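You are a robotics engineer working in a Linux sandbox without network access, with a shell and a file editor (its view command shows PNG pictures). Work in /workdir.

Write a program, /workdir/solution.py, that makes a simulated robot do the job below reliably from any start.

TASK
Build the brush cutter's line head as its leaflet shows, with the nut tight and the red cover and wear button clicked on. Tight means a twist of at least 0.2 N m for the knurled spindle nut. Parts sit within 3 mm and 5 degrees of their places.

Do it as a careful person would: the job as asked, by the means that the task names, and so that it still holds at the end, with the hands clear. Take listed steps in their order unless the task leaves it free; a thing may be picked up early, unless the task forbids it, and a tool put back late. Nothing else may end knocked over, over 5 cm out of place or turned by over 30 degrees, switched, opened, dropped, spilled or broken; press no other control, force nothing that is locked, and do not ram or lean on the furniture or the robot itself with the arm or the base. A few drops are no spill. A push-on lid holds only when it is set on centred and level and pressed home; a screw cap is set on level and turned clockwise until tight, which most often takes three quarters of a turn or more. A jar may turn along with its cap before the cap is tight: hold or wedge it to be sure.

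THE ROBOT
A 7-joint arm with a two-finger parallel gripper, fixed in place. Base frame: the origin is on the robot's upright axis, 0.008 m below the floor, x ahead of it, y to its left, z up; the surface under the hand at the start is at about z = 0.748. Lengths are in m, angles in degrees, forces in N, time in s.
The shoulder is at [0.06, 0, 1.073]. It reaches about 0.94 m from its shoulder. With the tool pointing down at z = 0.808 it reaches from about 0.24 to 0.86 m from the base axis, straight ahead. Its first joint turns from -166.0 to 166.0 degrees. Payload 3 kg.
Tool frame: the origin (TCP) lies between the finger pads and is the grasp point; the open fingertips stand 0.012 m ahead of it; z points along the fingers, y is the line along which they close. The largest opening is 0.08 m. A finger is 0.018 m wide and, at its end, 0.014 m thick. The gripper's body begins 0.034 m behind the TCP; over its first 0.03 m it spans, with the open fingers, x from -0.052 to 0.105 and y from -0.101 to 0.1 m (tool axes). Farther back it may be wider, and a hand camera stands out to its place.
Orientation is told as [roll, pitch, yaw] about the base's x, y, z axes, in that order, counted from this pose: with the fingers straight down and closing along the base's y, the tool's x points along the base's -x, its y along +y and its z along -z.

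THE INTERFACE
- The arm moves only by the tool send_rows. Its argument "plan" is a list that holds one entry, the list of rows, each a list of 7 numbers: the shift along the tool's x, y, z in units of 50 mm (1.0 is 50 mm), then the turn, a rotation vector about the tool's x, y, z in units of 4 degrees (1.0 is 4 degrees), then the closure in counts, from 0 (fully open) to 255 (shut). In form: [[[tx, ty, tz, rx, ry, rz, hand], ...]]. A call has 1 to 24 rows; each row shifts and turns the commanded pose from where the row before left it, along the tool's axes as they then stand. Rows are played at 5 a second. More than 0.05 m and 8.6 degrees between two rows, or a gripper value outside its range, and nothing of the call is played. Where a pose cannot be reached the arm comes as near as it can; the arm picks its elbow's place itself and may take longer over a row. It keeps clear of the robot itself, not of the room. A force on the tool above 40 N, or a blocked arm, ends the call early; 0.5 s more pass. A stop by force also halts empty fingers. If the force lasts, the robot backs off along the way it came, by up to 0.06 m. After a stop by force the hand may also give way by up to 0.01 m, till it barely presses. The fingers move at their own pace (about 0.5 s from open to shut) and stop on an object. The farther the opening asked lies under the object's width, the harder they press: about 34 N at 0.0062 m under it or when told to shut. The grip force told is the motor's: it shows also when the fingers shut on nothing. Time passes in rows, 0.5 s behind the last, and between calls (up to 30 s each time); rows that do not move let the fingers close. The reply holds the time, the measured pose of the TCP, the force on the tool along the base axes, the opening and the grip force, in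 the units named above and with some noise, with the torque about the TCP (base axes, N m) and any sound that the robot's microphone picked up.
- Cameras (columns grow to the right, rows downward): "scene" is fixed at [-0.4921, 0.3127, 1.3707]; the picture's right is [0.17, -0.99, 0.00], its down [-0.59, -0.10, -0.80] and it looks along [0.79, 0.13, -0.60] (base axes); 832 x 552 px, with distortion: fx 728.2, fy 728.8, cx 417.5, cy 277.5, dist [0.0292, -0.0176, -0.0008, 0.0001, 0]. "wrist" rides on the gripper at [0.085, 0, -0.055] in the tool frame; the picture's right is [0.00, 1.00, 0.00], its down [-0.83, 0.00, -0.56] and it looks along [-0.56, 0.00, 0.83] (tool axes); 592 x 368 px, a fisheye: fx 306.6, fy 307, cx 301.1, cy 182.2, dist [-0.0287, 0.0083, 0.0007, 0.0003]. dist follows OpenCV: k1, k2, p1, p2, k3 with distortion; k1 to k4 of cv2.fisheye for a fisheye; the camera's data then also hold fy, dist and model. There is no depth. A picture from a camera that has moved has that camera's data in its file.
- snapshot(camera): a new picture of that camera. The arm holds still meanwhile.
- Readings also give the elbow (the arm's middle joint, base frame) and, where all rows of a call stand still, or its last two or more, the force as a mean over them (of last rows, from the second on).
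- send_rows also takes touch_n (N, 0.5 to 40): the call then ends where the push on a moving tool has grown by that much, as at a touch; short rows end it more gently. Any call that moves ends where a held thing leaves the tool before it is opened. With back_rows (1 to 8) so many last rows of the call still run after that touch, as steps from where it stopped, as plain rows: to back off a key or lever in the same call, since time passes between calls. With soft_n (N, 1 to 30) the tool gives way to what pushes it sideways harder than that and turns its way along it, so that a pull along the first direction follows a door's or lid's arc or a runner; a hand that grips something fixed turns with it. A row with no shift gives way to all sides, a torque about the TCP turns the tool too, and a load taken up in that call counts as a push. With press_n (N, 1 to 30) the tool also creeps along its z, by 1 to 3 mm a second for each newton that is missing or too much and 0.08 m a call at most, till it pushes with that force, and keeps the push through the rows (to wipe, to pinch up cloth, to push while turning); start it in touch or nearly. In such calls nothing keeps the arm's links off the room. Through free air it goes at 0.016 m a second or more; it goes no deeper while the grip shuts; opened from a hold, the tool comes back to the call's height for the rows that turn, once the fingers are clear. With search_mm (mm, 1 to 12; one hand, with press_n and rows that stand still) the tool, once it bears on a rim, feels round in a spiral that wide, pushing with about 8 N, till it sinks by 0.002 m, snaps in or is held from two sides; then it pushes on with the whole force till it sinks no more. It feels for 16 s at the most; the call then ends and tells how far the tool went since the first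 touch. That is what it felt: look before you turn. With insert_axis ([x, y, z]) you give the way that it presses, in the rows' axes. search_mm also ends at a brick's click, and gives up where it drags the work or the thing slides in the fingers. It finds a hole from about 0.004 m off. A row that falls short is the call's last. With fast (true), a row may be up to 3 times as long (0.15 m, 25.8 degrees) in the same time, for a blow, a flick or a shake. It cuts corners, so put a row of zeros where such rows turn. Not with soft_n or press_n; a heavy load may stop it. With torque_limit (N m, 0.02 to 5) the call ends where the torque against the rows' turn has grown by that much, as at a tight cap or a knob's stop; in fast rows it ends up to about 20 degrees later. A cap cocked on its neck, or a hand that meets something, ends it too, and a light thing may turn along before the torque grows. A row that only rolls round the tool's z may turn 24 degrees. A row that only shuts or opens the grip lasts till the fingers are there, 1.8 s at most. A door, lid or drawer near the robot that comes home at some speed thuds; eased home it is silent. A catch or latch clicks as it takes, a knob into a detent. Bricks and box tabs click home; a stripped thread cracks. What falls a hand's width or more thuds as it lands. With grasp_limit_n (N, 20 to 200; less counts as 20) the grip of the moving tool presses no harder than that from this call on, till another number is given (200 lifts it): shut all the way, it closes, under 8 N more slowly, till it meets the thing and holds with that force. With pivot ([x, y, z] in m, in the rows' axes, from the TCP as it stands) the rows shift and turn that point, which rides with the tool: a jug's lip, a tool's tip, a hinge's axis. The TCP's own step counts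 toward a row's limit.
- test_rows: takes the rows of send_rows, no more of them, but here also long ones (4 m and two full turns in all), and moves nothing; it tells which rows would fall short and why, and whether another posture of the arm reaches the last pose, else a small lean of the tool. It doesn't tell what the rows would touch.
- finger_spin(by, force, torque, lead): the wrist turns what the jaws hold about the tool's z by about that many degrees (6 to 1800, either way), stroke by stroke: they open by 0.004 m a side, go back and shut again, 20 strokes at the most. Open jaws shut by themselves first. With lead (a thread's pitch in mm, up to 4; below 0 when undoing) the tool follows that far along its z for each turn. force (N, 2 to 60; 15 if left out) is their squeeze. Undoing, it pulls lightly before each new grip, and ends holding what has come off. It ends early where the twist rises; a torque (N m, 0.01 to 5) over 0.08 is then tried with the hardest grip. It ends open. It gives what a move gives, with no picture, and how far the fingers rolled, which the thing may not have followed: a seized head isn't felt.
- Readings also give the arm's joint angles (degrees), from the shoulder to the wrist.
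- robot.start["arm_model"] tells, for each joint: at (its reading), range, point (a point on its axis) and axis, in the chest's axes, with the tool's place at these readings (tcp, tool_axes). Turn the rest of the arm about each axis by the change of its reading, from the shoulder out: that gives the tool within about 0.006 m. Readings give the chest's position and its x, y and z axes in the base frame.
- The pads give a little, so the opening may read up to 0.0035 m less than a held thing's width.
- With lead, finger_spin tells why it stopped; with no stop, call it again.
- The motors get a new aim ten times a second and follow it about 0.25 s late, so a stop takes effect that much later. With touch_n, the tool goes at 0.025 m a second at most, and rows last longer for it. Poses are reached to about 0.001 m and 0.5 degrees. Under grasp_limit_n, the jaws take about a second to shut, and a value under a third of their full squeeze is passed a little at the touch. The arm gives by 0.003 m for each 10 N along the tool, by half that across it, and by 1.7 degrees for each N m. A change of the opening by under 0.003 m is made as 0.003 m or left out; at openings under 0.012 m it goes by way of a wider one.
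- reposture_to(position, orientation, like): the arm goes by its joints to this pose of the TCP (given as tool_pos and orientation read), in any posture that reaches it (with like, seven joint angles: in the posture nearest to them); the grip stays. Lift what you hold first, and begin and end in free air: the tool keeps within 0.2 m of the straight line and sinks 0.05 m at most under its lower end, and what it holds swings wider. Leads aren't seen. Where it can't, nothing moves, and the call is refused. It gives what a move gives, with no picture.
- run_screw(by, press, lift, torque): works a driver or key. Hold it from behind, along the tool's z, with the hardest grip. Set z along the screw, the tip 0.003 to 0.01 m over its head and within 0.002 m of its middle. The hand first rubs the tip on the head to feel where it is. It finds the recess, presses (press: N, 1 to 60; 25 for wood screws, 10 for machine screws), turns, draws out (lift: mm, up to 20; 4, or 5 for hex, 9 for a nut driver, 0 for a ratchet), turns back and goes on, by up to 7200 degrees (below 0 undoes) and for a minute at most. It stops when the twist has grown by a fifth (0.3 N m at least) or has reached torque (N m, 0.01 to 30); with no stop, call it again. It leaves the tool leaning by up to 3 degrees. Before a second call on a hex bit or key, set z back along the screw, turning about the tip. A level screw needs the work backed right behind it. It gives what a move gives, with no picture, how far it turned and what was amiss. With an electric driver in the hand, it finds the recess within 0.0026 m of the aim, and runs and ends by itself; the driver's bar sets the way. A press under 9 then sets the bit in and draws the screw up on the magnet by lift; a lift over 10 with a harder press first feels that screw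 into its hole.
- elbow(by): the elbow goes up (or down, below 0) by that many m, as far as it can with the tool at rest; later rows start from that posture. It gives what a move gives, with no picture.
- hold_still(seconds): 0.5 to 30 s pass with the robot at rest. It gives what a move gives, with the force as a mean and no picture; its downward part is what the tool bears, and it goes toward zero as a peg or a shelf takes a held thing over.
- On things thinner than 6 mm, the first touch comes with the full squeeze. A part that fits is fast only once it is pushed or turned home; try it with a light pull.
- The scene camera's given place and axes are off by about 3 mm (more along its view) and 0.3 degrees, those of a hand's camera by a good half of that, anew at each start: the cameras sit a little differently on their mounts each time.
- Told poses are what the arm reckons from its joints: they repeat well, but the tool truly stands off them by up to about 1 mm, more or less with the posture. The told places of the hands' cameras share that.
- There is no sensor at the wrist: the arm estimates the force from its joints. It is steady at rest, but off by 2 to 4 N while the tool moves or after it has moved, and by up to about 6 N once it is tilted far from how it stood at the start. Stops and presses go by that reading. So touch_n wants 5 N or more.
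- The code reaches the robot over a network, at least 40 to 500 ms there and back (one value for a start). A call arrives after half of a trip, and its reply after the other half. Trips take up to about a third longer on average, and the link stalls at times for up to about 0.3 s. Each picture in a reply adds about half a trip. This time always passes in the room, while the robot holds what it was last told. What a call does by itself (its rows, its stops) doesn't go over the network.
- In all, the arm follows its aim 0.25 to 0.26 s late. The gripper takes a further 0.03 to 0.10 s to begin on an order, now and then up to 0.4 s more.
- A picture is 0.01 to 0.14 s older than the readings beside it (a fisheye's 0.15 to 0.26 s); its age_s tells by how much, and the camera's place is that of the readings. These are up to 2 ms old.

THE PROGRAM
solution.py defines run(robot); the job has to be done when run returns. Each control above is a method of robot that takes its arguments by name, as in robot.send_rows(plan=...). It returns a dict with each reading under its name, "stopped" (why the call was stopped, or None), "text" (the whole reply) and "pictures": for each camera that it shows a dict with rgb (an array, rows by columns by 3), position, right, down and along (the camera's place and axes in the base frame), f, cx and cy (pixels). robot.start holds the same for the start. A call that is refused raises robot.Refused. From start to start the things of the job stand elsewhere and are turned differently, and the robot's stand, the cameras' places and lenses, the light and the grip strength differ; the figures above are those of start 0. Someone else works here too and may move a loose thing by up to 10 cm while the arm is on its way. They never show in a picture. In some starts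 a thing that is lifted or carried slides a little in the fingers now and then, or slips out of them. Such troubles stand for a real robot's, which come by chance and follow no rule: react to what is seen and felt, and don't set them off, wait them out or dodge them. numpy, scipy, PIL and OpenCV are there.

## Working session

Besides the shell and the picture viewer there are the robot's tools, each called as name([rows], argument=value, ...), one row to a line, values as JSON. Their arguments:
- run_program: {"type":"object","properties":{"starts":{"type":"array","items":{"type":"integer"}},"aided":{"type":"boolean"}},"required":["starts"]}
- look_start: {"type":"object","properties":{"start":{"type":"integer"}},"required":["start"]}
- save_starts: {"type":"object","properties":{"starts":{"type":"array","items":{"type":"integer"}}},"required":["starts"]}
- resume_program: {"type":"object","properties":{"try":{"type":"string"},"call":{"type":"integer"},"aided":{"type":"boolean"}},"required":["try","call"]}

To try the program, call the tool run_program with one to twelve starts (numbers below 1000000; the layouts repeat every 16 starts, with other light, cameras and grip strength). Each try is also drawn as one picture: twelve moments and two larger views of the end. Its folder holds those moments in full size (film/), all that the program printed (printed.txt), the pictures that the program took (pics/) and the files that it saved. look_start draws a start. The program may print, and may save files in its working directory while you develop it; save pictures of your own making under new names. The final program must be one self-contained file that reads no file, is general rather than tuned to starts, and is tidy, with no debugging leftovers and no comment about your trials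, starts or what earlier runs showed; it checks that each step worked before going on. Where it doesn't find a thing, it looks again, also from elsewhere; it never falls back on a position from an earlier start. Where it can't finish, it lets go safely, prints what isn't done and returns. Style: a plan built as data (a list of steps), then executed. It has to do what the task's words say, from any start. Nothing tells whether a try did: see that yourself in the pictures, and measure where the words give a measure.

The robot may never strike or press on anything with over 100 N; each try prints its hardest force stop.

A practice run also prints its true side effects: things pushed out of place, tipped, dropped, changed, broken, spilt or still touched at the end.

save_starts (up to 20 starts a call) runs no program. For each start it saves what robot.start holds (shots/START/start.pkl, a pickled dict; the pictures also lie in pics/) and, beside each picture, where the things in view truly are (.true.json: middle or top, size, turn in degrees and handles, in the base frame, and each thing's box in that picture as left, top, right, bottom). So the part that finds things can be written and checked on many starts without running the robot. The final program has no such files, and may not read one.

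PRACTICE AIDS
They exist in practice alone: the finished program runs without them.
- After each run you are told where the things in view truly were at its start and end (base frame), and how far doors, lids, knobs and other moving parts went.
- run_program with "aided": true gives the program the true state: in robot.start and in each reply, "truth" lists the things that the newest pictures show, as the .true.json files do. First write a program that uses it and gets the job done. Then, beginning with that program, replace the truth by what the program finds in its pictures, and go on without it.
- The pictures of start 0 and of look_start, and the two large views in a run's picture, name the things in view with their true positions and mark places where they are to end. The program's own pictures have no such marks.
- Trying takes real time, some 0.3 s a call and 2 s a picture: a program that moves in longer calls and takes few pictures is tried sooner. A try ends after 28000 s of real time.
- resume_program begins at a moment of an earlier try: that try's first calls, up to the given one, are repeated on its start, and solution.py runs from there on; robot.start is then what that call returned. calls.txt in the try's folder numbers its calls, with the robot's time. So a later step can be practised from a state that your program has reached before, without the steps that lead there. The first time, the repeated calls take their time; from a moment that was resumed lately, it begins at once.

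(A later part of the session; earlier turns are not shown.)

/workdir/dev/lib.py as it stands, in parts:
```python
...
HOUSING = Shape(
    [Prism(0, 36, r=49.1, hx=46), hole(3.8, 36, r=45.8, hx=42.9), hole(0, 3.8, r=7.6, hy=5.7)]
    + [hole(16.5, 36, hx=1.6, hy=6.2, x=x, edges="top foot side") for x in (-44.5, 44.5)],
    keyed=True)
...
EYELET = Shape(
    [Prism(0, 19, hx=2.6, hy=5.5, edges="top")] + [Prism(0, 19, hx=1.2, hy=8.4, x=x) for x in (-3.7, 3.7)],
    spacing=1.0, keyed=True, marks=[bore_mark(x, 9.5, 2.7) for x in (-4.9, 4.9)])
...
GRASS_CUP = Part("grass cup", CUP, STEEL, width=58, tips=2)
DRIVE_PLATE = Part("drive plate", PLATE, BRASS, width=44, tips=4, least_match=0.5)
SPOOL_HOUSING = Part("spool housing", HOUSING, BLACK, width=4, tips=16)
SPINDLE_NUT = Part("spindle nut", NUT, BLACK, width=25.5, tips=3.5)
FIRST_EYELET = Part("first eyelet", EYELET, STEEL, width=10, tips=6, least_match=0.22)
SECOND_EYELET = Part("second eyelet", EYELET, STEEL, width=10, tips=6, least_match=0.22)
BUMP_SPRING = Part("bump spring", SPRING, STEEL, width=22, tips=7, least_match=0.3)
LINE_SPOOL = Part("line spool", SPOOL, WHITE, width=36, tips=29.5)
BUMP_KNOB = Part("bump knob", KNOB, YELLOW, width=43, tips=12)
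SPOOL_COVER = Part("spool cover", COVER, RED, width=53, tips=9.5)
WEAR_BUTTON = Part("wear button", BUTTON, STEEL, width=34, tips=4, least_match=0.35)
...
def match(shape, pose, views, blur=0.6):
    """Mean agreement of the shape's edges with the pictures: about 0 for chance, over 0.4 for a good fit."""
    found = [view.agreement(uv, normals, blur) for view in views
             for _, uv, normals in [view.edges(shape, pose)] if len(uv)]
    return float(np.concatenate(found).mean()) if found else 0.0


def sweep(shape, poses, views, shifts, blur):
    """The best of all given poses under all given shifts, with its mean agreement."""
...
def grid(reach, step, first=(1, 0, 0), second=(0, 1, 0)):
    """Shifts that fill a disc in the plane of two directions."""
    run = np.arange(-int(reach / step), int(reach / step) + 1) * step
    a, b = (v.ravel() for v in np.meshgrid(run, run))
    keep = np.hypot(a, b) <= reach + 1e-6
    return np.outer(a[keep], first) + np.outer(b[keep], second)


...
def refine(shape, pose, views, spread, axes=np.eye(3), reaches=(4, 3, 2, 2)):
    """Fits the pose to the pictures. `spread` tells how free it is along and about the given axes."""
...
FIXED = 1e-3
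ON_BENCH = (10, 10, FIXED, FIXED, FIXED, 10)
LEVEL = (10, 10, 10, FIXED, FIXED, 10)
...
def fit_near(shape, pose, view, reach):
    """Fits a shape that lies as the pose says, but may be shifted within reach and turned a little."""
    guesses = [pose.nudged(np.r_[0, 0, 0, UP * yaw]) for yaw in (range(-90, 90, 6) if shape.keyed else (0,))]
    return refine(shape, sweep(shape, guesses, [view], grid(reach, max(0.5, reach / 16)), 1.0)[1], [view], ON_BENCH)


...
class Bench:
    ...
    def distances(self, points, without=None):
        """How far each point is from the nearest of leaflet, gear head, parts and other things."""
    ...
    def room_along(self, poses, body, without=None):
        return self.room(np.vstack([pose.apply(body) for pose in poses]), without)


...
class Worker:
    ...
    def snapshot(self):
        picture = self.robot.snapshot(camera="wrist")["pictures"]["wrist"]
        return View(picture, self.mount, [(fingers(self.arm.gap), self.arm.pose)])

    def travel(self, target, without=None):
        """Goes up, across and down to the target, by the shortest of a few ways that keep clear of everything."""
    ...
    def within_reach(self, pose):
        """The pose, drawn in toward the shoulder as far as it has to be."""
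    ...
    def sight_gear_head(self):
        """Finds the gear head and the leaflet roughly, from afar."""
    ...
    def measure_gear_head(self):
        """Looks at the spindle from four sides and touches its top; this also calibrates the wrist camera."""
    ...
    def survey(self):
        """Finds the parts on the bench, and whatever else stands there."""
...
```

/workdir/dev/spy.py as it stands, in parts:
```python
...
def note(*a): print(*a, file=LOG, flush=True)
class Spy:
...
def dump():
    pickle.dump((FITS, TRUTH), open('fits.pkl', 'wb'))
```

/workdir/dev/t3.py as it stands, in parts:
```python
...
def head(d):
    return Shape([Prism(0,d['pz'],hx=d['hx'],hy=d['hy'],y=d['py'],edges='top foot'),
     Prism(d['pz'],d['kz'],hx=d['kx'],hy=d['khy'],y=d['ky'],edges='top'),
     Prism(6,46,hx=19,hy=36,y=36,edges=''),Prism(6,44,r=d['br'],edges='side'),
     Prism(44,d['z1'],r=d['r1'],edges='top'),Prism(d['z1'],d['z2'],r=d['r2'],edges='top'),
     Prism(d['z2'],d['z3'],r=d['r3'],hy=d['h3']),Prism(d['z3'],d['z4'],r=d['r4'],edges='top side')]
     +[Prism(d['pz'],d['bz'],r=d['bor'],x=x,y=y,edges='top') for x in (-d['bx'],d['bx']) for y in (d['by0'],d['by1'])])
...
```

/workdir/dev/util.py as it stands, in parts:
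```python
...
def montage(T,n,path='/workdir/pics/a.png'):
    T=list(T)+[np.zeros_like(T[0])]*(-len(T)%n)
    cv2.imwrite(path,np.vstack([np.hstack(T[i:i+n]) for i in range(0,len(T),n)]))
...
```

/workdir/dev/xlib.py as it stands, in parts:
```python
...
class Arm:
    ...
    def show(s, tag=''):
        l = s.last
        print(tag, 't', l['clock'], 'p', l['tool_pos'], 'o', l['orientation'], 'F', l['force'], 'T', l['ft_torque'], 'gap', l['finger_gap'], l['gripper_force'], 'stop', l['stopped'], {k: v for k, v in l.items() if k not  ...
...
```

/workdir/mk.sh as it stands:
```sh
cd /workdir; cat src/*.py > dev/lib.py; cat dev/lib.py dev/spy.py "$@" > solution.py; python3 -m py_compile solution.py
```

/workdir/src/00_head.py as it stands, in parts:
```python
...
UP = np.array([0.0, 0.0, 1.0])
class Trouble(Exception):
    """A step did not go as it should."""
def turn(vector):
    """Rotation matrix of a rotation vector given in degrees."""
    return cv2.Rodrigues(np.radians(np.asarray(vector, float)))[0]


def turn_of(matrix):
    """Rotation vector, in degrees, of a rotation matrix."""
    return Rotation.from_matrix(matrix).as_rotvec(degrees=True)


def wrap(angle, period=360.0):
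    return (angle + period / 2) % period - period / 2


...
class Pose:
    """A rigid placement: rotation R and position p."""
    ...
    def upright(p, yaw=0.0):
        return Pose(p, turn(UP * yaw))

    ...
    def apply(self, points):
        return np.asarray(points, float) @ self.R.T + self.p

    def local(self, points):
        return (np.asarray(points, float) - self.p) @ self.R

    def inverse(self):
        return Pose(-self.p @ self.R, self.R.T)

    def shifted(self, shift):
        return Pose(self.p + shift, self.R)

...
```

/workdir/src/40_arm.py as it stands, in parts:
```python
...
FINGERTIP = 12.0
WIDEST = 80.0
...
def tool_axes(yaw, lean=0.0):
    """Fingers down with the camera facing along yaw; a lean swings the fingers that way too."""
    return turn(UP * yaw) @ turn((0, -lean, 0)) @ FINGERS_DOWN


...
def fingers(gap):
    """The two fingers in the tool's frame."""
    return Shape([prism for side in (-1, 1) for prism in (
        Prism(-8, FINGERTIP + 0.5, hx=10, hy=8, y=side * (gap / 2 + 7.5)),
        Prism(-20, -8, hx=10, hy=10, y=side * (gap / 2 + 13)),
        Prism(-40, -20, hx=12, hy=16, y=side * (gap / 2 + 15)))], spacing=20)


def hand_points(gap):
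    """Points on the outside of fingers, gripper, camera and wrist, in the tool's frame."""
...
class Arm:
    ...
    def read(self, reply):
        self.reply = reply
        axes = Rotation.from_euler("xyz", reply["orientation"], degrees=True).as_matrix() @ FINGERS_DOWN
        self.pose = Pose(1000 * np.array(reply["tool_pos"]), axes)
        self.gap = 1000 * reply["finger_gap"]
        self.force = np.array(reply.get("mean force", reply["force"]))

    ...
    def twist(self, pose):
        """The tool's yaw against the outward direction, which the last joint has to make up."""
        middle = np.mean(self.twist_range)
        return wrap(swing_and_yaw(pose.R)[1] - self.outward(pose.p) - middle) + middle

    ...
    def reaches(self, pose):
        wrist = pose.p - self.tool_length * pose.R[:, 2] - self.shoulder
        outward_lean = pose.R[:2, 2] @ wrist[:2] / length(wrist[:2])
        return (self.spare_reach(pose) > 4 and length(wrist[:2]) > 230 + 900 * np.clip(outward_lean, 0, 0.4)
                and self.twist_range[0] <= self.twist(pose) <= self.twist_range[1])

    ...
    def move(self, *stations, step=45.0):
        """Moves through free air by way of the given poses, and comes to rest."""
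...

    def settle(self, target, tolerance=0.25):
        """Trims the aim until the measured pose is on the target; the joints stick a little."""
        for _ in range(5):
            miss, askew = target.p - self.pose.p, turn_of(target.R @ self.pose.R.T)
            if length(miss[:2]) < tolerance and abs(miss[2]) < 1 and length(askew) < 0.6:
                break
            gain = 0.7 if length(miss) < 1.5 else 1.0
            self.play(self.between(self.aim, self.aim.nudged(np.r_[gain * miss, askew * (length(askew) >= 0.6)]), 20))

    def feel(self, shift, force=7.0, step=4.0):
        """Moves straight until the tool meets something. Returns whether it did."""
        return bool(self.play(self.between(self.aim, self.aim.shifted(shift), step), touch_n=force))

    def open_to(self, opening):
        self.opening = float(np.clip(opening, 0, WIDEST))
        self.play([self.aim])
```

```bash
cd /workdir && sed -n '/^head/,$p' runs/007_start0/log.txt | cut -c1-420
```

```text
head [240.27 510.59 748.2 ] -6.506034898417656 [-1.07  2.16 -2.45 -0.05  0.03  0.01]
#28 66s  plan=9 [236.9, 378.2, 817.0] [0.1, 0.2, 60.1] F [0.7, -0.3, 0.4] Tz 0.23 g 73.9 0
#29 pic 12
grass cup hover 0.7525693774223328 [0.3  0.22 0.  ] 0.0011107317988887644
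#30 68s  plan=2 [236.7, 378.2, 776.7] [0.1, 0.2, 60.1] F [0.9, -0.2, -0.2] Tz 0.12 g 73.9 0
#31 69s  plan=1 [236.7, 379.1, 776.7] [0.1, 0.2, 60.1] F [1.2, -0.2, 0.2] Tz -0.04 g 73.9 0
#32 70s  plan=5 touch_n=7.0 [237.1, 379.5, 762.2] [0.1, 0.2, 60.1] F [0.8, -1.4, 1.7] Tz 0.19 g 73.9 0
#33 71s  plan=1 [237.1, 379.5, 762.4] [0.1, 0.2, 60.1] F [0.9, -1.3, 1.7] Tz 0.19 g 73.9 0
#34 72s  plan=1 [237.1, 379.5, 762.4] [0.1, 0.2, 60.1] F [0.8, -1.4, 1.7] Tz 0.19 g 73.9 0
#35 73s  plan=1 [237.1, 379.5, 762.4] [0.1, 0.2, 60.1] F [0.8, -1.3, 1.8] Tz 0.19 g 73.9 0
#36 74s  plan=1 [236.1, 379.4, 762.6] [0.1, 0.2, 60.1] F [0.9, -1.4, 1.4] Tz 0.21 g 73.9 0
#37 75s  plan=1 [237.1, 379.6, 761.4] [0.1, 0.2, 60.1] F [0.4, -1.1, 1.1] Tz 0.22 g 73.9 0
#38 76s  plan=1 [237.2, 379.4, 761.4] [0.1, 0.2, 60.1] F [0.6, -0.8, 1.5] Tz 0.16 g 56.8 34
#39 pic 13
gripped 0.6545363068580627 [-0.42 -0.01 -0.  ] -0.038525953104908695 [-0.22  0.18 13.2 ]
held 0.65 0.72 [ 0.27 -0.02 -0.79] [ 0.09 -0.74 -0.  ]
#40 78s  plan=3 [237.2, 379.0, 781.4] [0.1, 0.2, 60.1] F [1.7, -1.5, -0.5] Tz 0.09 g 56.8 34
#41 81s  plan=10 [240.4, 510.2, 858.5] [0.1, 0.2, 73.3] F [0.2, -2.3, 1.2] Tz 0.19 g 56.8 34
#42 pic 14
held 0.51 0.64 [-0.44 -0.11 -0.29] [ 0.03 -0.91 -0.  ]
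#43 82s  plan=2 [240.4, 510.0, 845.8] [0.1, 0.2, 73.3] F [0.0, -0.2, -0.2] Tz 0.13 g 56.8 34
#44 83s  plan=1 [240.4, 510.1, 845.9] [0.1, 0.2, 73.3] F [0.1, -0.2, -0.2] Tz 0.12 g 56.8 34
#45 84s  plan=1 [240.1, 510.7, 844.3] [0.1, 0.3, 73.3] F [0.8, -0.4, -0.5] Tz 0.14 g 56.8 34
#46 85s  plan=1 [240.2, 510.4, 845.7] [0.1, 0.3, 73.3] F [0.8, -0.4, -0.9] Tz 0.12 g 56.8 34
#47 90s  plan=24 touch_n=6 [240.5, 510.5, 811.5] [0.1, 0.2, 73.3] F [0.8, -1.2, 3.2] Tz 0.2 g 56.8 34
#48 91s  plan=2 touch_n=6 [240.5, 510.5, 811.4] [0.1, 0.3, 73.3] F [0.0, -1.0, 1.6] Tz 0.21 g 56.8 34 stopped in row 2: touch
PLACED grass cup True [ 0.07  0.12 50.  ] 50
#49 92s  plan=1 [240.5, 510.5, 811.4] [0.1, 0.3, 73.3] F [0.2, -0.5, 0.6] Tz 0.21 g 65.8 0
#50 94s  plan=6 [240.4, 510.2, 879.8] [0.1, 0.3, 73.3] F [1.6, -0.6, 0.3] Tz -0.19 g 65.8 0
#51 pic 15
#52 98s  plan=14 [-30.4, 654.1, 820.1] [0.0, 0.0, 142.0] F [1.0, -1.7, -0.9] Tz 0.09 g 59.9 0
#53 pic 16
drive plate hover 1.0210554599761963 [-0.15  1.39 -0.  ] -5.590764659590661
#54 100s  plan=2 [-30.5, 655.4, 777.3] [-0.1, -0.1, 136.5] F [0.4, -1.1, -0.5] Tz 0.1 g 59.9 0
#55 102s  plan=5 touch_n=7.0 [-30.9, 655.7, 765.3] [-0.1, -0.1, 136.5] F [0.7, -0.6, 2.0] Tz 0.13 g 59.9 0
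#56 102s  plan=1 [-30.5, 655.6, 764.1] [-0.1, -0.1, 136.5] F [1.5, -0.7, 1.3] Tz 0.07 g 59.9 0
#57 103s  plan=1 [-30.5, 655.6, 764.2] [-0.1, -0.1, 136.5] F [1.5, -0.8, 1.4] Tz 0.07 g 59.9 0
#58 104s  plan=1 [-30.5, 655.6, 764.2] [-0.1, -0.1, 136.5] F [1.4, -0.8, 1.3] Tz 0.07 g 59.9 0
#59 105s  plan=1 [-30.5, 655.6, 764.2] [-0.1, -0.1, 136.5] F [1.5, -0.8, 1.3] Tz 0.07 g 59.9 0
#60 106s  plan=1 [-31.5, 654.5, 764.1] [-0.1, -0.1, 136.5] F [1.1, -0.7, 1.8] Tz 0.04 g 59.9 0
#61 107s  plan=1 [-31.5, 654.4, 764.2] [-0.1, -0.1, 136.5] F [0.9, -0.8, 1.8] Tz 0.02 g 43.7 34
#62 pic 17
gripped 0.8944530487060547 [-0.65  1.67 -0.  ] 1.0358835557009343 [-0.8   0.42 16.  ]
held 0.89 0.94 [-0.02 -0.01 -0.06] [ 0.07 -0.54  0.08]
#63 109s  plan=3 [-31.7, 654.8, 783.7] [-0.1, -0.1, 136.5] F [-0.2, -1.0, -0.1] Tz -0.05 g 43.7 34
#64 113s  plan=16 [240.1, 509.3, 862.1] [-0.1, -0.1, 62.5] F [0.4, -1.3, -1.0] Tz 0.1 g 43.7 34
#65 pic 18
held 0.84 0.89 [ 0.39  0.14 -0.52] [ 0.03  0.74 -1.  ]
#66 114s  plan=2 [239.7, 509.7, 849.0] [-0.1, -0.1, 62.5] F [0.2, 0.4, -1.1] Tz -0.02 g 43.7 34
#67 115s  plan=1 [239.7, 509.7, 848.7] [-0.1, -0.1, 62.5] F [0.7, 0.5, -1.1] Tz -0.02 g 43.7 34
#68 116s  plan=1 [240.7, 509.8, 848.2] [-0.1, -0.1, 62.5] F [0.7, 0.6, -1.0] Tz -0.1 g 43.7 34
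#69 117s  plan=1 [240.7, 509.8, 848.3] [-0.1, -0.1, 62.5] F [0.7, 0.6, -1.1] Tz -0.11 g 43.7 34
#70 118s  plan=1 [239.4, 509.9, 847.8] [-0.1, -0.1, 62.5] F [0.5, 0.1, -1.8] Tz -0.03 g 43.7 34
#71 119s  plan=1 [240.9, 509.9, 848.7] [-0.1, -0.1, 62.5] F [0.7, -0.3, -1.6] Tz -0.05 g 43.7 34
#72 123s  plan=24 touch_n=6 [240.5, 509.4, 822.8] [-0.1, -0.1, 62.5] F [0.4, 1.0, -0.5] Tz 0.26 g 43.7 34 stopped in row 19: touch
PLACED drive plate True [ 0.29 -0.25 58.6 ] 53
#73 124s  plan=1 [240.5, 509.5, 822.8] [-0.1, -0.1, 62.5] F [0.6, 0.9, 0.7] Tz 0.26 g 51.8 0
#74 126s  plan=5 [240.4, 509.3, 879.0] [-0.1, -0.1, 62.5] F [0.2, -2.0, 0.8] Tz -0.09 g 51.8 0
#75 pic 19
#76 129s  plan=9 [65.5, 448.3, 831.1] [-0.1, 0.0, 87.4] F [2.1, -0.9, -0.3] Tz 0.11 g 19.6 0
#77 pic 20
spool housing hover 0.7906789183616638 [-0.2   0.09 -0.  ] -0.15146329223020416
#78 130s  plan=2 [65.8, 448.1, 800.7] [-0.1, 0.0, 87.3] F [0.6, -1.9, 1.6] Tz 0.15 g 19.6 0
#79 133s  plan=9 touch_n=7.0 [65.6, 448.3, 776.0] [-0.1, 0.1, 87.4] F [0.1, -0.3, -0.3] Tz 0.3 g 19.6 0
#80 134s  plan=1 [65.6, 448.0, 775.8] [-0.1, 0.0, 87.4] F [0.1, -0.3, -0.4] Tz 0.3 g 19.6 0
#81 135s  plan=1 [65.6, 448.1, 775.8] [-0.1, 0.0, 87.4] F [0.1, -0.3, -0.4] Tz 0.31 g 19.6 0
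#82 136s  plan=1 [66.8, 448.2, 776.8] [-0.1, 0.0, 87.4] F [0.6, -1.2, 0.8] Tz 0.29 g 19.6 0
#83 137s  plan=1 [65.6, 447.8, 775.5] [-0.1, 0.1, 87.4] F [1.2, -0.5, 0.4] Tz 0.34 g 19.6 0
#84 138s  plan=1 [65.8, 448.3, 776.9] [-0.1, 0.0, 87.4] F [0.4, -0.5, 0.5] Tz 0.16 g 19.6 0
#85 139s  plan=1 [65.7, 448.2, 777.1] [0.1, 0.0, 87.4] F [0.6, -0.7, 1.3] Tz 0.16 g 4.2 34
#86 pic 21
gripped 0.6955121755599976 [-0.87  0.58  0.  ] 0.07335132351630591 [-0.81 47.63 28.99]
held 0.7 0.74 [ 0.49 -0.34 -0.69] [0.23 0.13 0.1 ]
#87 140s  plan=3 [66.6, 448.0, 796.9] [-0.2, 0.0, 87.4] F [1.2, -0.9, -0.7] Tz -0.02 g 4.2 34
#88 144s  plan=13 [277.7, 539.6, 873.6] [0.2, -0.2, 128.6] F [0.1, 0.0, 1.2] Tz 0.05 g 4.2 34
#89 pic 22
held 0.57 0.73 [ 0.04 -0.58  0.1 ] [ 0.45 -0.04  0.56]
#90 145s  plan=2 [277.8, 539.1, 860.5] [0.2, -0.2, 128.6] F [1.8, -0.4, -0.4] Tz 0.22 g 4.2 34
#91 146s  plan=1 [277.7, 539.1, 860.7] [0.2, -0.2, 128.6] F [1.7, -0.4, -0.5] Tz 0.22 g 4.2 34
#92 147s  plan=1 [278.7, 540.3, 861.7] [0.2, -0.2, 128.6] F [1.8, -0.4, -0.6] Tz 0.13 g 4.2 34
#93 148s  plan=1 [277.7, 540.3, 861.2] [0.2, -0.2, 128.6] F [1.5, -1.4, -0.5] Tz 0.1 g 4.2 34
#94 149s  plan=1 [277.9, 539.2, 861.2] [0.2, -0.2, 128.6] F [1.6, -0.8, -1.1] Tz 0.14 g 4.2 34
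#95 150s  plan=1 [278.8, 539.3, 860.9] [0.2, -0.2, 128.6] F [1.8, -0.9, -0.8] Tz 0.09 g 4.2 34
#96 153s  plan=16 touch_n=6 [278.0, 538.9, 843.7] [0.4, -0.2, 128.6] F [-1.1, -3.0, 2.4] Tz 0.18 g 4.2 35 stopped in row 14: touch
PLACED spool housing True [-0.13 -0.84 66.85] 65
#97 154s  plan=1 [278.1, 539.8, 843.9] [0.0, 0.0, 128.6] F [0.8, -0.6, 0.8] Tz 0.1 g 12.0 0
#98 156s  plan=5 [277.9, 540.0, 899.7] [0.0, 0.0, 128.6] F [1.8, -1.2, 1.2] Tz -0.08 g 12.0 0
#99 pic 23
#100 160s  plan=11 [145.8, 407.0, 819.5] [0.2, -0.2, 79.9] F [0.9, -1.0, 1.3] Tz 0.26 g 41.2 0
#101 pic 24
spindle nut hover 0.7940558791160583 [-0.3   0.14 -0.  ] 0.016659967850131352
#102 161s  plan=2 [146.0, 407.2, 787.1] [0.2, -0.2, 80.0] F [1.1, -1.5, 1.1] Tz 0.06 g 41.2 0
#103 162s  plan=1 [145.5, 407.1, 786.7] [0.2, -0.2, 80.0] F [1.5, -2.6, 1.3] Tz 0.05 g 41.2 0
#104 163s  plan=1 [145.8, 406.7, 786.1] [0.2, -0.2, 79.9] F [0.5, -2.8, 0.5] Tz 0.05 g 41.2 0
#105 165s  plan=8 touch_n=7.0 [145.1, 406.2, 763.9] [0.2, -0.2, 79.9] F [1.4, -1.2, 0.6] Tz 0.16 g 41.2 0
#106 166s  plan=1 [146.2, 406.6, 764.2] [0.2, -0.2, 80.0] F [2.2, -0.9, 0.8] Tz 0.08 g 41.2 0
#107 167s  plan=1 [145.2, 406.2, 762.9] [0.2, -0.2, 80.0] F [1.5, -2.1, 1.3] Tz 0.25 g 41.2 0
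#108 168s  plan=1 [145.8, 406.5, 763.8] [0.2, -0.2, 79.9] F [2.2, -2.3, 0.8] Tz 0.16 g 41.2 0
#109 169s  plan=1 [145.8, 406.4, 763.4] [0.0, 0.1, 79.9] F [1.6, -1.0, 0.3] Tz 0.18 g 25.2 34
#110 pic 25
gripped 0.6320556998252869 [-0.8   0.26 -0.  ] -0.0035534121059583867 [-0.77  0.43 15.2 ]
held 0.63 0.66 [ 0.94 -0.04 -0.53] [-0.03  2.21 -0.  ]
#111 170s  plan=3 [145.7, 406.5, 783.6] [0.1, 0.1, 80.0] F [-0.1, -1.4, -0.4] Tz 0.0 g 25.2 34
#112 174s  plan=11 [241.1, 511.0, 880.9] [0.1, 0.0, 73.5] F [-0.6, -2.8, -0.9] Tz 0.18 g 25.2 34
#113 pic 26
held 0.5 0.55 [ 1.97 -0.12 -0.94] [0.04 2.86 0.  ]
housing 0.7600020170211792 [-0.54 -1.23 65.  ] -1.445948727854386
#114 175s  plan=2 [241.0, 510.9, 868.6] [0.1, 0.0, 73.5] F [-0.5, -2.4, 1.0] Tz 0.17 g 25.2 34
#115 176s  plan=1 [239.9, 509.7, 867.5] [0.1, 0.0, 73.5] F [0.4, -2.2, -0.3] Tz 0.09 g 25.2 34
#116 177s  plan=1 [240.0, 509.7, 867.5] [0.1, 0.0, 73.5] F [0.4, -2.2, -0.3] Tz 0.09 g 25.2 34
#117 178s  plan=1 [241.2, 509.9, 867.1] [0.1, 0.0, 73.5] F [0.1, -2.5, 0.2] Tz 0.11 g 25.2 34
#118 178s  plan=1 [239.9, 509.7, 866.7] [0.1, 0.0, 73.5] F [1.0, -2.3, -0.3] Tz 0.07 g 25.2 34
#119 179s  plan=1 [241.0, 510.0, 867.9] [0.1, 0.0, 73.5] F [1.3, -2.3, 0.1] Tz 0.05 g 25.2 34
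#120 184s  plan=24 touch_n=6 [240.2, 510.1, 840.1] [0.1, 0.0, 73.5] F [2.1, -1.9, 1.9] Tz 0.12 g 24.9 34 stopped in row 20: touch
PLACED spindle nut True [-0.33  0.34 76.7 ] 69
#121 244s finger_spin by=1080 force=20 torque=0.35 lead=1.25 [239.9, 510.1, 836.5] [0.4, 0.7, -57.7] F [-0.1, -0.5, 0.8] Tz 0.05 g 39.8 0 fingers rolled: 1030.0 strokes: 7
[ 0.48 -0.65 73.09]
#122 246s  plan=1 [239.9, 510.1, 836.5] [0.4, 0.7, -57.7] F [0.0, -0.5, 0.7] Tz 0.05 g 33.9 0
#123 247s  plan=6 [239.7, 511.1, 899.1] [0.4, 0.7, -57.7] F [-1.2, -1.3, 0.1] Tz 0.06 g 33.9 0
#124 pic 27
```

```bash
cd /workdir && python3 - <<'E'
def sub(path,a,b):
    s=open(path).read(); assert a in s,(path,a); open(path,'w').write(s.replace(a,b))
s=open('src/40_arm.py').read()
a=s.index('    def settle'); b=s.index('    def feel')
open('src/40_arm.py','w').write(s[:a]+s[b:])
E
cat > src/70_hand.py <<'E'
# ---------------------------------------------------------------- taking and carrying

HOVER = 55.0
LEANS = (0, -12, 12, -24, 24, -34, -44)


@dataclass
class Grasp:
    """A tool pose in which the fingers, coming down with that opening, shut on something that wide."""
    tool: Pose
    width: float
    opening: float = WIDEST
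    cost: float = 0.0


def grasps(part, pose, lean):
    """The ways to shut the fingers on the standing part, with the tool at that lean."""
    a = np.radians(abs(lean))
    height = part.tips + FINGERTIP * np.cos(a) + 9 * np.sin(a)
    if part.shape is HOUSING:
        return [Grasp(pose @ Pose.upright((0, 0, 0), side + by) @ Pose((0, 47.4, height), tool_axes(yaw, lean)), part.width)
                for side in (0, 180) for by in range(-45, 46, 15) for yaw in (0, 180)]
    if part.shape is EYELET:
        return [Grasp(pose @ Pose(UP * height, tool_axes(yaw, lean)), part.width if yaw % 180 else 17) for yaw in range(0, 360, 90)]
    return [Grasp(pose @ Pose(UP * height, tool_axes(yaw, lean)), part.width) for yaw in range(0, 360, 10)]


def cheapest(options):
    """The first of the options with the least cost, or None if none has a finite cost."""
    return min((option for option in options if np.isfinite(option.cost)), key=lambda option: option.cost, default=None)


class Handler(Worker):
    """Picks parts up and keeps track of how they sit in the fingers."""

    def __init__(self, robot):
        super().__init__(robot)
        self.held = None

    def rated(self, tool, width, without=None, plays=(16, 10, 6)):
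        """The grasp with its cost, which is infinite where the hand cannot come down to it."""
        arm, options = self.arm, [Grasp(tool, width, cost=np.inf)]
        way = [tool, tool.shifted(20 * UP), self.within_reach(tool.shifted(HOVER * UP))]
        if all(arm.reaches(pose) for pose in way):
            for play in plays:
                room = self.bench.room_along(way, hand_points(width + play), without)
                cost = abs(arm.twist(tool)) / 10 + (180 - tool.tilt) + 2 * max(0, 15 - room) + 1.2 * (plays[0] - play)
                options.append(Grasp(tool, width, width + play, cost if room > 2 else np.inf))
                if room > 15:
                    break
        return min(options, key=lambda option: option.cost)

    def seating(self, part, held, seat):
        """The best tool pose, high over the seat, from which the part held that way can go down on it."""
        return cheapest(self.rated(seat.shifted(45 * UP) @ Pose.upright((0, 0, 0), yaw) @ held.inverse(), part.width, plays=(6,))
                        for yaw in range(0, 360, 180 if part.shape.keyed else 10))

    def fitting_grasp(self, part, pose, seat):
        """The best grasp with which the part can be both taken and fitted, or None."""
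        options = [self.rated(grasp.tool, grasp.width, part) for grasp in grasps(part, pose, 0) if grasp.width == part.width]
        for grasp in options:
            if part.shape.keyed and np.isfinite(grasp.cost):
                seating = self.seating(part, grasp.tool.inverse() @ pose, seat)
                grasp.cost += 2 * seating.cost if seating else np.inf
        return cheapest(options)

    def free_spots(self, part):
        """Places in front of the leaflet, in easy reach, where there is room to put the part down; the best first."""
        bench = self.bench
        spots = bench.head.apply([(x, y, 0) for x in range(-240, 241, 15) for y in range(-150, 61, 15)])
        room = bench.distances(spots + 3 * UP, part) - part.shape.radius
        reach = np.linalg.norm((spots - self.arm.shoulder)[:, :2], axis=1)
        cost = 3 * np.maximum(45 - room, 0) + np.maximum(np.abs(reach - 570) - 110, 0) + np.linalg.norm(spots - bench.loose[part].p, axis=1) / 20
        return [spots[i] for i in np.argsort(cost)[:40] if room[i] > 8]

    def restage(self, part, seat):
        """Moves a part that cannot be taken as its fitting needs to a place where it can."""
        arm, pose = self.arm, self.bench.loose[part]
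        grasp = cheapest(self.rated(g.tool, g.width, part) for lean in LEANS for g in grasps(part, pose, lean))
        if not grasp:
            raise Trouble(f"the fingers cannot get at the {part.name}")
        hold = pose.inverse() @ grasp.tool
        for spot in self.free_spots(part):
            options = [self.rated(Pose.upright(spot, yaw) @ hold, grasp.width, part) for yaw in range(0, 360, 20)]
            for option in options:
                if part.shape is EYELET and np.isfinite(option.cost):
                    later = self.fitting_grasp(part, option.tool @ hold.inverse(), seat)
                    option.cost += later.cost if later else np.inf
            release = cheapest(options)
            if release:
                break
        else:
            raise Trouble(f"there is no room to put the {part.name} down")
        note('restage', part.name, grasp.cost, 180 - grasp.tool.tilt, self.bench.head.local(spot), release.cost)
        self.take(part, grasp)
        self.travel(release.tool.shifted(20 * UP))
        self.see_held(part, self.snapshot())
        arm.move(release.tool.shifted(4 * UP))
        arm.feel(-8 * UP, force=5, step=1)
        self.bench.loose[part] = release.tool @ hold.inverse()
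        arm.open_to(release.opening)
        self.load = np.zeros((0, 3))
        arm.move(release.tool.shifted(30 * UP), step=15)

    def take(self, part, grasp):
        arm, bench, shape = self.arm, self.bench, part.shape
        hold = bench.loose[part].inverse() @ grasp.tool
        arm.opening = WIDEST
        self.travel(self.within_reach(grasp.tool.shifted(HOVER * UP)))
        views = [self.snapshot()]
        pose = fit_near(shape, bench.loose[part], views[0], 8)
        note(part.name, 'hover', match(shape, pose, views), pose.p - bench.loose[part].p, wrap(pose.yaw - bench.loose[part].yaw))
        tool = pose @ hold
        above = tool.shifted(UP * (shape.height - part.tips + 5))
        arm.opening = grasp.opening
        arm.move(above)
        if arm.feel(tool.p - above.p, step=3):
            raise Trouble("the fingers met something")
        views.append(self.snapshot())
        near = refine(shape, pose, views, LEVEL)
        note('before', match(shape, near, views[1:]), (near.p - pose.p) @ arm.pose.R, wrap(near.yaw - pose.yaw), arm.pose.local(near.p))
        arm.open_to(0)
        view = self.snapshot()
        held = refine(shape, sweep(shape, [near], [view], grid(3, 0.3), 1.0)[1], [view], ON_BENCH)
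        note('gripped', match(shape, held, [view]), (held.p - near.p) @ arm.pose.R, wrap(held.yaw - near.yaw), arm.pose.local(held.p))
        self.held = arm.pose.inverse() @ held
        self.see_held(part, view)
        del bench.loose[part]
        self.load = self.held.apply(shape.points[::4])
        arm.move(arm.aim.shifted(20 * UP), step=10)

    def see_held(self, part, view):
        tool, shape = self.arm.pose, part.shape
        guesses = [tool @ Pose(R=turn((0, pitch, 0))) @ self.held for pitch in range(-12, 13, 3)]
        pose = sweep(shape, guesses, [view], grid(8, 0.5, tool.R[:, 0], tool.R[:, 2]), 1.0)[1]
        pose = refine(shape, pose, [view], (3, 1, 3, 0.3, 3, 3 * shape.keyed + FIXED), tool.R)
        held = tool.inverse() @ pose
        note('held', round(match(shape, tool @ self.held, [view]), 2), round(match(shape, pose, [view]), 2), held.p - self.held.p, turn_of(held.R @ self.held.R.T))
        return held


E
cat > dev/x5.py <<'E'
SEATS = [(GRASS_CUP, 0, 50, 81), (DRIVE_PLATE, 0, 53, 81), (SPOOL_HOUSING, 0, 65, 81), (SPINDLE_NUT, 0, 69, 101), (FIRST_EYELET, -44.5, 82, 101), (SECOND_EYELET, 44.5, 82, 101),
         (BUMP_SPRING, 0, 85, 101), (LINE_SPOOL, 0, 69, 107), (BUMP_KNOB, 0, 97, 107), (SPOOL_COVER, 0, 96, 125), (WEAR_BUTTON, 0, 119, 125)]
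def run(robot):
    robot = Spy(robot)
    w = Handler(robot); arm, bench = w.arm, w.bench
    try:
        w.sight_gear_head(); w.measure_gear_head(); w.survey()
        note('head', bench.head.p, bench.head.yaw, w.mount)
        for part, x, z, top in SEATS:
            seat = bench.head @ Pose((x, 0, z))
            if not w.fitting_grasp(part, bench.loose[part], seat): w.restage(part, seat)
            w.take(part, w.fitting_grasp(part, bench.loose[part], seat))
            tool = w.seating(part, w.held, seat).tool.shifted(-45 * UP)
            w.travel(tool.shifted(UP * (top - z + 16)))
            view = w.snapshot(); w.see_held(part, view)
            view.screens += [(part.shape, arm.pose @ w.held)]
            if SPOOL_HOUSING in bench.fitted:
                view.screens += [(p.shape, q) for p, q in bench.fitted.items() if p is not SPOOL_HOUSING]
                h = refine(HOUSING, bench.fitted[SPOOL_HOUSING], [view], ON_BENCH); note('housing', match(HOUSING, h, [view]), bench.head.local(h.p), wrap(h.yaw - bench.head.yaw))
                if x: tool = h @ bench.fitted[SPOOL_HOUSING].inverse() @ tool
            above = tool.shifted(UP * (top - z + 3))
            arm.move(above)
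            t = arm.feel(-UP * (top - z + 8), force=6, step=1.5)
            foot = lambda: bench.head.local((arm.pose @ w.held).p)
            note('PLACED', part.name, t, foot(), z)
            if part is SPINDLE_NUT:
                for i in range(3):
                    arm.read(robot.finger_spin(by=1800, force=20, torque=0.35, lead=1.25)); arm.aim = arm.pose
                    note(foot(), {k: v for k, v in arm.reply.items() if k in ('stopped', 'fingers rolled', 'strokes')}, list(arm.reply))
                    if arm.reply['stopped']: break
            if part in (SPOOL_COVER, WEAR_BUTTON):
                arm.play([arm.aim] * 15, press_n=28); note(foot(), list(arm.reply))
                arm.move(arm.pose)
            arm.open_to(part.width + 8)
            w.load = np.zeros((0, 3)); bench.fitted[part] = seat
            arm.move(Pose([*arm.aim.p[:2], bench.level + max(top, z + part.shape.height) + 50], arm.aim.R), step=15)
            w.snapshot()
    except Exception:
        note(traceback.format_exc())
    dump()
E
sh mk.sh dev/x5.py
```

```text
(no output)
```

run_program(starts=[0], aided=true)

```text
start 0: the program ran to its end; ended at 382 s after 142 calls; force stops 0; side effects: none; picture: runs/008_start0/film.png
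truly, at the start (base frame, m): grass cup middle [0.238, 0.379, 0.754], turned 17.0 degrees; drive plate middle [-0.03, 0.656, 0.754], turned 68.0 degrees; spool housing middle [0.02, 0.451, 0.766], turned 132.0 degrees; line eyelet middle [0.388, 0.59, 0.758], turned 94.0 degrees; line eyelet middle [0.095, 0.751, 0.758], turned -101.0 degrees; bump spring middle [0.432, 0.425, 0.759], turned -51.0 degrees; wound line spool middle [0.355, 0.468, 0.767], turned -177.0 degrees; bump knob middle [0.53, 0.341, 0.762], turned 105.0 degrees; knurled spindle nut middle [0.146, 0.406, 0.759], turned -153.0 degrees; spool cover middle [0.499, 0.515, 0.758], turned -31.0 degrees; wear button middle [0.098, 0.597, 0.756], turned -59.0 degrees
truly, at the end (base frame, m): spool housing middle [0.241, 0.51, 0.831], turned 168.0 degrees; line eyelet middle [0.221, 0.535, 0.827], turned 55.0 degrees; line eyelet middle [0.137, 0.565, 0.753], turned 118.0 degrees; bump spring middle [0.432, 0.425, 0.759], turned -51.0 degrees; wound line spool middle [0.355, 0.468, 0.767], turned -177.0 degrees; bump knob middle [0.53, 0.341, 0.762], turned 105.0 degrees; knurled spindle nut middle [0.241, 0.51, 0.829], turned 81.0 degrees; spool cover middle [0.499, 0.515, 0.758], turned -31.0 degrees; wear button middle [0.098, 0.597, 0.756], turned -59.0 degrees; line head leaflet middle [0.344, 0.768, 0.881], turned -5.0 degrees
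```

```bash
cd /workdir && sed -n '/^head/,$p' runs/008_start0/log.txt | grep -v -E '^#[0-9]+ [0-9]+s  plan=[0-9]+ (touch_n=[0-9.]+ )?\[.* g [0-9.]+ [0-9]+$' | cut -c1-520
```

```text
head [240.24 510.45 748.1 ] -6.512654596157023 [-0.93  2.3  -2.42 -0.02  0.02  0.01]
#29 pic 12
grass cup hover 0.7626516222953796 [0.15 0.56 0.  ] -0.012836730312614009
#32 pic 13
before 0.6971872448921204 [ 0.31  0.09 -0.73] 0.052762480800282674 [-0.48  0.59 13.57]
#34 pic 14
gripped 0.6767517924308777 [-0.13 -0.15  0.  ] -0.010543222821326026 [-0.65  0.57 13.67]
held 0.68 0.72 [-0.49  0.05 -0.1 ] [-0.01 -1.    0.  ]
#37 pic 15
held 0.4 0.64 [-1.24 -0.38  0.13] [ 0.   -1.04  0.  ]
#39 85s  plan=24 touch_n=6 [240.3, 509.2, 812.4] [-0.1, 0.1, 73.1] F [1.3, -1.0, 1.1] Tz 0.37 g 56.8 34 stopped in row 24: touch
PLACED grass cup True [-0.22 -0.52 50.62] 50
#42 pic 16
#44 pic 17
drive plate hover 1.0116033554077148 [-0.47  0.89 -0.  ] -2.3860137182784342
#47 pic 18
before 0.987841010093689 [ 0.3  -0.02 -0.94] -0.2831565839965151 [-0.27  0.44 15.45]
#49 pic 19
gripped 0.9574381113052368 [ 0.01 -0.16  0.  ] -0.5354796919374394 [-0.26  0.29 15.45]
held 0.96 0.96 [-0.9  -0.04  0.66] [ 0.1  -0.41  0.22]
#52 pic 20
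held 0.86 0.87 [-0.44  0.06  0.37] [-0.04  0.47  0.18]
#54 108s  plan=24 touch_n=6 [240.4, 509.6, 822.7] [-0.4, -0.2, 64.2] F [0.4, -1.1, 0.1] Tz 0.17 g 43.4 34 stopped in row 19: touch
PLACED drive plate True [ 0.19 -0.47 59.15] 53
#57 pic 21
#59 pic 22
spool housing hover 0.8091187477111816 [-0.37  0.38 -0.  ] -0.15498327567428305
#62 pic 23
before 0.7378473877906799 [ 0.05  0.05 -0.58] -0.04524533580072898 [-0.33 48.18 27.15]
#64 pic 24
gripped 0.7189671397209167 [-0.54 -0.35  0.  ] 0.018848789408110633 [-0.66 47.83 27.92]
held 0.72 0.74 [ 0.32 -0.27 -0.45] [0.19 0.12 0.11]
#67 pic 25
held 0.64 0.71 [ 0.07 -0.45 -0.21] [0.32 0.06 0.23]
#69 130s  plan=16 touch_n=6 [277.6, 538.7, 841.2] [0.2, -0.2, 128.3] F [0.3, -0.8, 0.9] Tz 0.19 g 4.2 34 stopped in row 15: touch
PLACED spool housing True [-0.61 -0.93 65.35] 65
#72 pic 26
#74 pic 27
spindle nut hover 0.7994741797447205 [-0.79  0.39 -0.  ] 0.015074719276782389
#77 pic 28
before 0.6941922307014465 [ 0.1   0.05 -0.53] 0.020013251530713205 [-0.45  0.98 14.37]
#79 pic 29
gripped 0.6545846462249756 [-0.33 -0.36  0.  ] 0.005588693013038437 [-0.78  0.62 14.47]
held 0.65 0.69 [ 0.52  0.03 -0.13] [-0.    2.09 -0.  ]
#82 pic 30
held 0.48 0.55 [ 1.24 -0.32 -0.86] [0.08 2.61 0.  ]
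housing 0.7525328397750854 [ 0.19 -0.11 65.  ] -0.5069294352051941
#84 152s  plan=24 touch_n=6 [239.8, 508.7, 839.5] [-0.1, 0.1, 73.3] F [-0.6, -2.2, 2.7] Tz 0.07 g 24.9 34 stopped in row 20: touch
PLACED spindle nut True [-0.68 -0.94 76.93] 69
#85 213s finger_spin by=1800 force=20 torque=0.35 lead=1.25 [240.6, 510.4, 835.8] [-0.7, 0.3, -57.3] F [0.0, -2.0, -0.6] Tz -0.06 g 38.9 0 fingers rolled: 1030.0 strokes: 7
[ 1.15 -0.28 73.22] {'stopped': None, 'fingers rolled': 1030.0, 'strokes': 7} ['stopped', 'text', 'clock', 'tool_pos', 'orientation', 'force', 'mean force', 'ft_torque', 'finger_gap', 'gripper_force', 'joint angles', 'elbow', 'chest position', 'chest axes', 'fingers rolled', 'strokes', 'truth', 'pictures']
#86 273s finger_spin by=1800 force=20 torque=0.35 lead=1.25 [240.0, 510.4, 831.8] [-0.2, 0.4, -57.7] F [1.2, -1.4, 1.2] Tz 0.08 g 38.9 0 fingers rolled: 900.0 strokes: 6
[ 0.64 -0.25 69.22] {'stopped': None, 'fingers rolled': 900.0, 'strokes': 6} ['stopped', 'text', 'clock', 'tool_pos', 'orientation', 'force', 'mean force', 'ft_torque', 'finger_gap', 'gripper_force', 'joint angles', 'elbow', 'chest position', 'chest axes', 'fingers rolled', 'strokes', 'truth', 'pictures']
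#87 306s finger_spin by=1800 force=20 torque=0.35 lead=1.25 [240.7, 510.8, 844.2] [-0.3, -0.5, 85.2] F [1.2, 0.1, 0.1] Tz 0.37 g 64.4 0 stopped: the force on the tool changed by as much as was asked; the commanded pose is now the measured one fingers rolled: 0.0 strokes: 0
[-0.14  1.29 81.63] {'stopped': 'the force on the tool changed by as much as was asked; the commanded pose is now the measured one', 'fingers rolled': 0.0, 'strokes': 0} ['stopped', 'text', 'clock', 'tool_pos', 'orientation', 'force', 'ft_torque', 'finger_gap', 'gripper_force', 'joint angles', 'elbow', 'chest position', 'chest axes', 'fingers rolled', 'strokes', 'truth', 'pictures']
#90 pic 31
restage first eyelet 20.405216273057235 1.7075472840133443e-06 [135.  60.  -0.] 28.304731179026106
#92 pic 32
first eyelet hover 0.7190336585044861 [ 0.4   0.65 -0.  ] 0.11848990261941594
#95 pic 33
before 0.6748668551445007 [ 0.21  0.03 -0.51] -0.005853187073796562 [-0.31  0.3  17.49]
#97 pic 34
gripped 0.7275732755661011 [-0.56 -0.07  0.  ] 0.01067401676141344 [-0.74  0.33 17.79]
held 0.73 0.84 [-1.03  0.01 -0.16] [ 0.01 -4.19 -0.26]
#100 pic 35
held 0.61 0.76 [-2.62 -0.    1.16] [ 0.02 -2.33  0.3 ]
#102 325s  plan=8 touch_n=5 [381.8, 554.4, 766.3] [0.1, 0.0, 60.0] F [0.3, -0.9, 1.2] Tz 0.14 g 16.5 34 stopped in row 8: touch
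#106 pic 36
first eyelet hover 0.5761212706565857 [ 0.86  0.26 -0.  ] -0.24341231754146975
#109 pic 37
before 0.7788817286491394 [ 1.32  0.07 -1.76] -0.10295716815471678 [ 0.73 -0.64 16.54]
#111 pic 38
gripped 0.6004424691200256 [-0.71  1.02 -0.  ] 0.26894280869328213 [ 0.02  0.37 16.73]
held 0.6 0.65 [-0.91 -0.04  1.35] [0.08 2.34 0.21]
#114 pic 39
held 0.46 0.64 [-1.5   0.    1.91] [ 0.04 -0.55  0.69]
housing 0.7675941586494446 [ 0.56 -0.38 65.  ] -2.1813168155985068
#116 345s  plan=18 touch_n=6 [197.1, 517.6, 866.8] [-0.1, 0.2, 80.9] F [0.3, -1.4, 1.4] Tz 0.09 g 9.5 34 stopped in row 5: touch
PLACED first eyelet True [-44.02   2.15 101.97] 82
#119 pic 40
restage second eyelet 59.609110168397265 23.999999522579486 [-225.   60.    0.] 34.792564518832506
#121 pic 41
second eyelet hover 0.7709107398986816 [-0.51  0.36  0.  ] -0.8208422310118522
#124 pic 42
before 0.5782005786895752 [ 0.33  0.03 -0.6 ] -0.5531879574814411 [ 9.9  -1.33 17.79]
#126 pic 43
gripped 0.6795506477355957 [-0.6   1.93  0.26] 0.15341423885772087 [ 9.38  0.59 18.24]
held 0.68 0.72 [ 0.79 -0.06 -1.1 ] [ 0.   -2.82  0.54]
#129 pic 44
held 0.65 0.71 [ 5.31 -0.17 -1.47] [-0.07  9.25  0.54]
#131 368s  plan=8 touch_n=5 [24.8, 597.3, 769.0] [-0.1, -23.8, 129.9] F [0.5, -0.5, 1.1] Tz 0.14 g 9.5 34 stopped in row 7: touch
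#135 pic 45
second eyelet hover 0.5666385293006897 [1.76 0.69 0.  ] -0.4744549022983904
#138 pic 46
before 0.73487788438797 [ 0.93  0.15 -1.24] 0.08921825553537133 [ 0.92 -0.19 16.76]
#140 pic 47
gripped 0.6396611332893372 [-1.34  1.03 -0.  ] 0.4608178423322329 [-0.5   0.77 16.86]
held 0.64 0.66 [-0.53 -0.01  0.97] [ 0.03 -0.94 -0.03]
#142 382s  plan=16 [228.3, 523.2, 882.3] [0.4, -0.2, 92.6] F [1.5, -1.1, 0.6] Tz -0.02 g 0.0 26 heard: thud stopped in row 12: the held thing left the tool; the commanded pose is now the measured one
Traceback (most recent call last):
  File "solution.py", line 1082, in run
    w.travel(tool.shifted(UP * (top - z + 16)))
    ~~~~~~~~^^^^^^^^^^^^^^^^^^^^^^^^^^^^^^^^^^^
  File "solution.py", line 804, in travel
    arm.move(*stations, target, step=30 if len(self.load) else 45)
    ~~~~~~~~^^^^^^^^^^^^^^^^^^^^^^^^^^^^^^^^^^^^^^^^^^^^^^^^^^^^^^
  File "solution.py", line 695, in move
    raise Trouble(f"the arm was {stopped}")
<run_path>.Trouble: the arm was stopped in row 12: the held thing left the tool; the commanded pose is now the measured one
```

```bash
cd /workdir && sed -n '84,90p;140,143p' runs/008_start0/calls.txt | cut -c1-300; grep -E '^#(88|89|141|139) ' runs/008_start0/log.txt; cat > dev/show.py <<'E'
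# usage: show.py RUN pic numbers...   (whole wrist pictures, upright)
from util import *
r=glob.glob('/workdir/runs/'+sys.argv[1])[0]; T=[]
for k in sys.argv[2:]:
    f=glob.glob(f'{r}/pics/{int(k):03d}_*.png')[0]; im=cv2.imread(f)
    if 'wrist' in f: im=im[::-1,::-1].copy()
    im=cv2.resize((255*(im/255)**.75).astype('uint8'),(592,368)); cv2.putText(im,k,(3,20),0,.7,(0,0,255),2); T.append(im)
montage(T,min(len(T),3 if len(T)>4 else 2))
E
ls runs/008_start0/pics | head -8; python3 dev/show.py 008_start0 30 31 39 40 44 47
```

```text
84 152.2 s send_rows
85 213.2 s finger_spin
86 272.8 s finger_spin
87 306.3 s finger_spin
88 307.5 s send_rows
89 309.2 s send_rows
90 309.4 s snapshot
140 377.8 s snapshot
141 379.2 s send_rows
142 382.3 s send_rows
#88 308s  plan=1 [240.8, 510.9, 844.3] [-0.3, -0.5, 85.0] F [0.9, -0.9, 0.9] Tz 0.1 g 33.6 0
#89 309s  plan=5 [240.5, 510.8, 899.2] [-0.3, -0.5, 85.0] F [0.0, -1.0, 1.3] Tz -0.06 g 33.6 0
#139 378s  plan=1 [25.0, 596.0, 766.2] [0.1, 0.1, 129.4] F [0.2, -1.5, 1.0] Tz 0.0 g 9.5 34
#141 379s  plan=3 [25.3, 595.7, 786.4] [0.1, 0.2, 129.4] F [2.1, 0.5, 0.4] Tz -0.12 g 9.5 34
000_scene.json
000_scene.png
000_wrist.json
000_wrist.png
003_wrist.json
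003_wrist.png
007_wrist.json
007_wrist.pngTraceback (most recent call last):
  File "/workdir/dev/show.py", line 5, in <module>
    f=glob.glob(f'{r}/pics/{int(k):03d}_*.png')[0]; im=cv2.imread(f)
      ~~~~~~~~~~~~~~~~~~~~~~~~~~~~~~~~~~~~~~~~~^^^
IndexError: list index out of range
```

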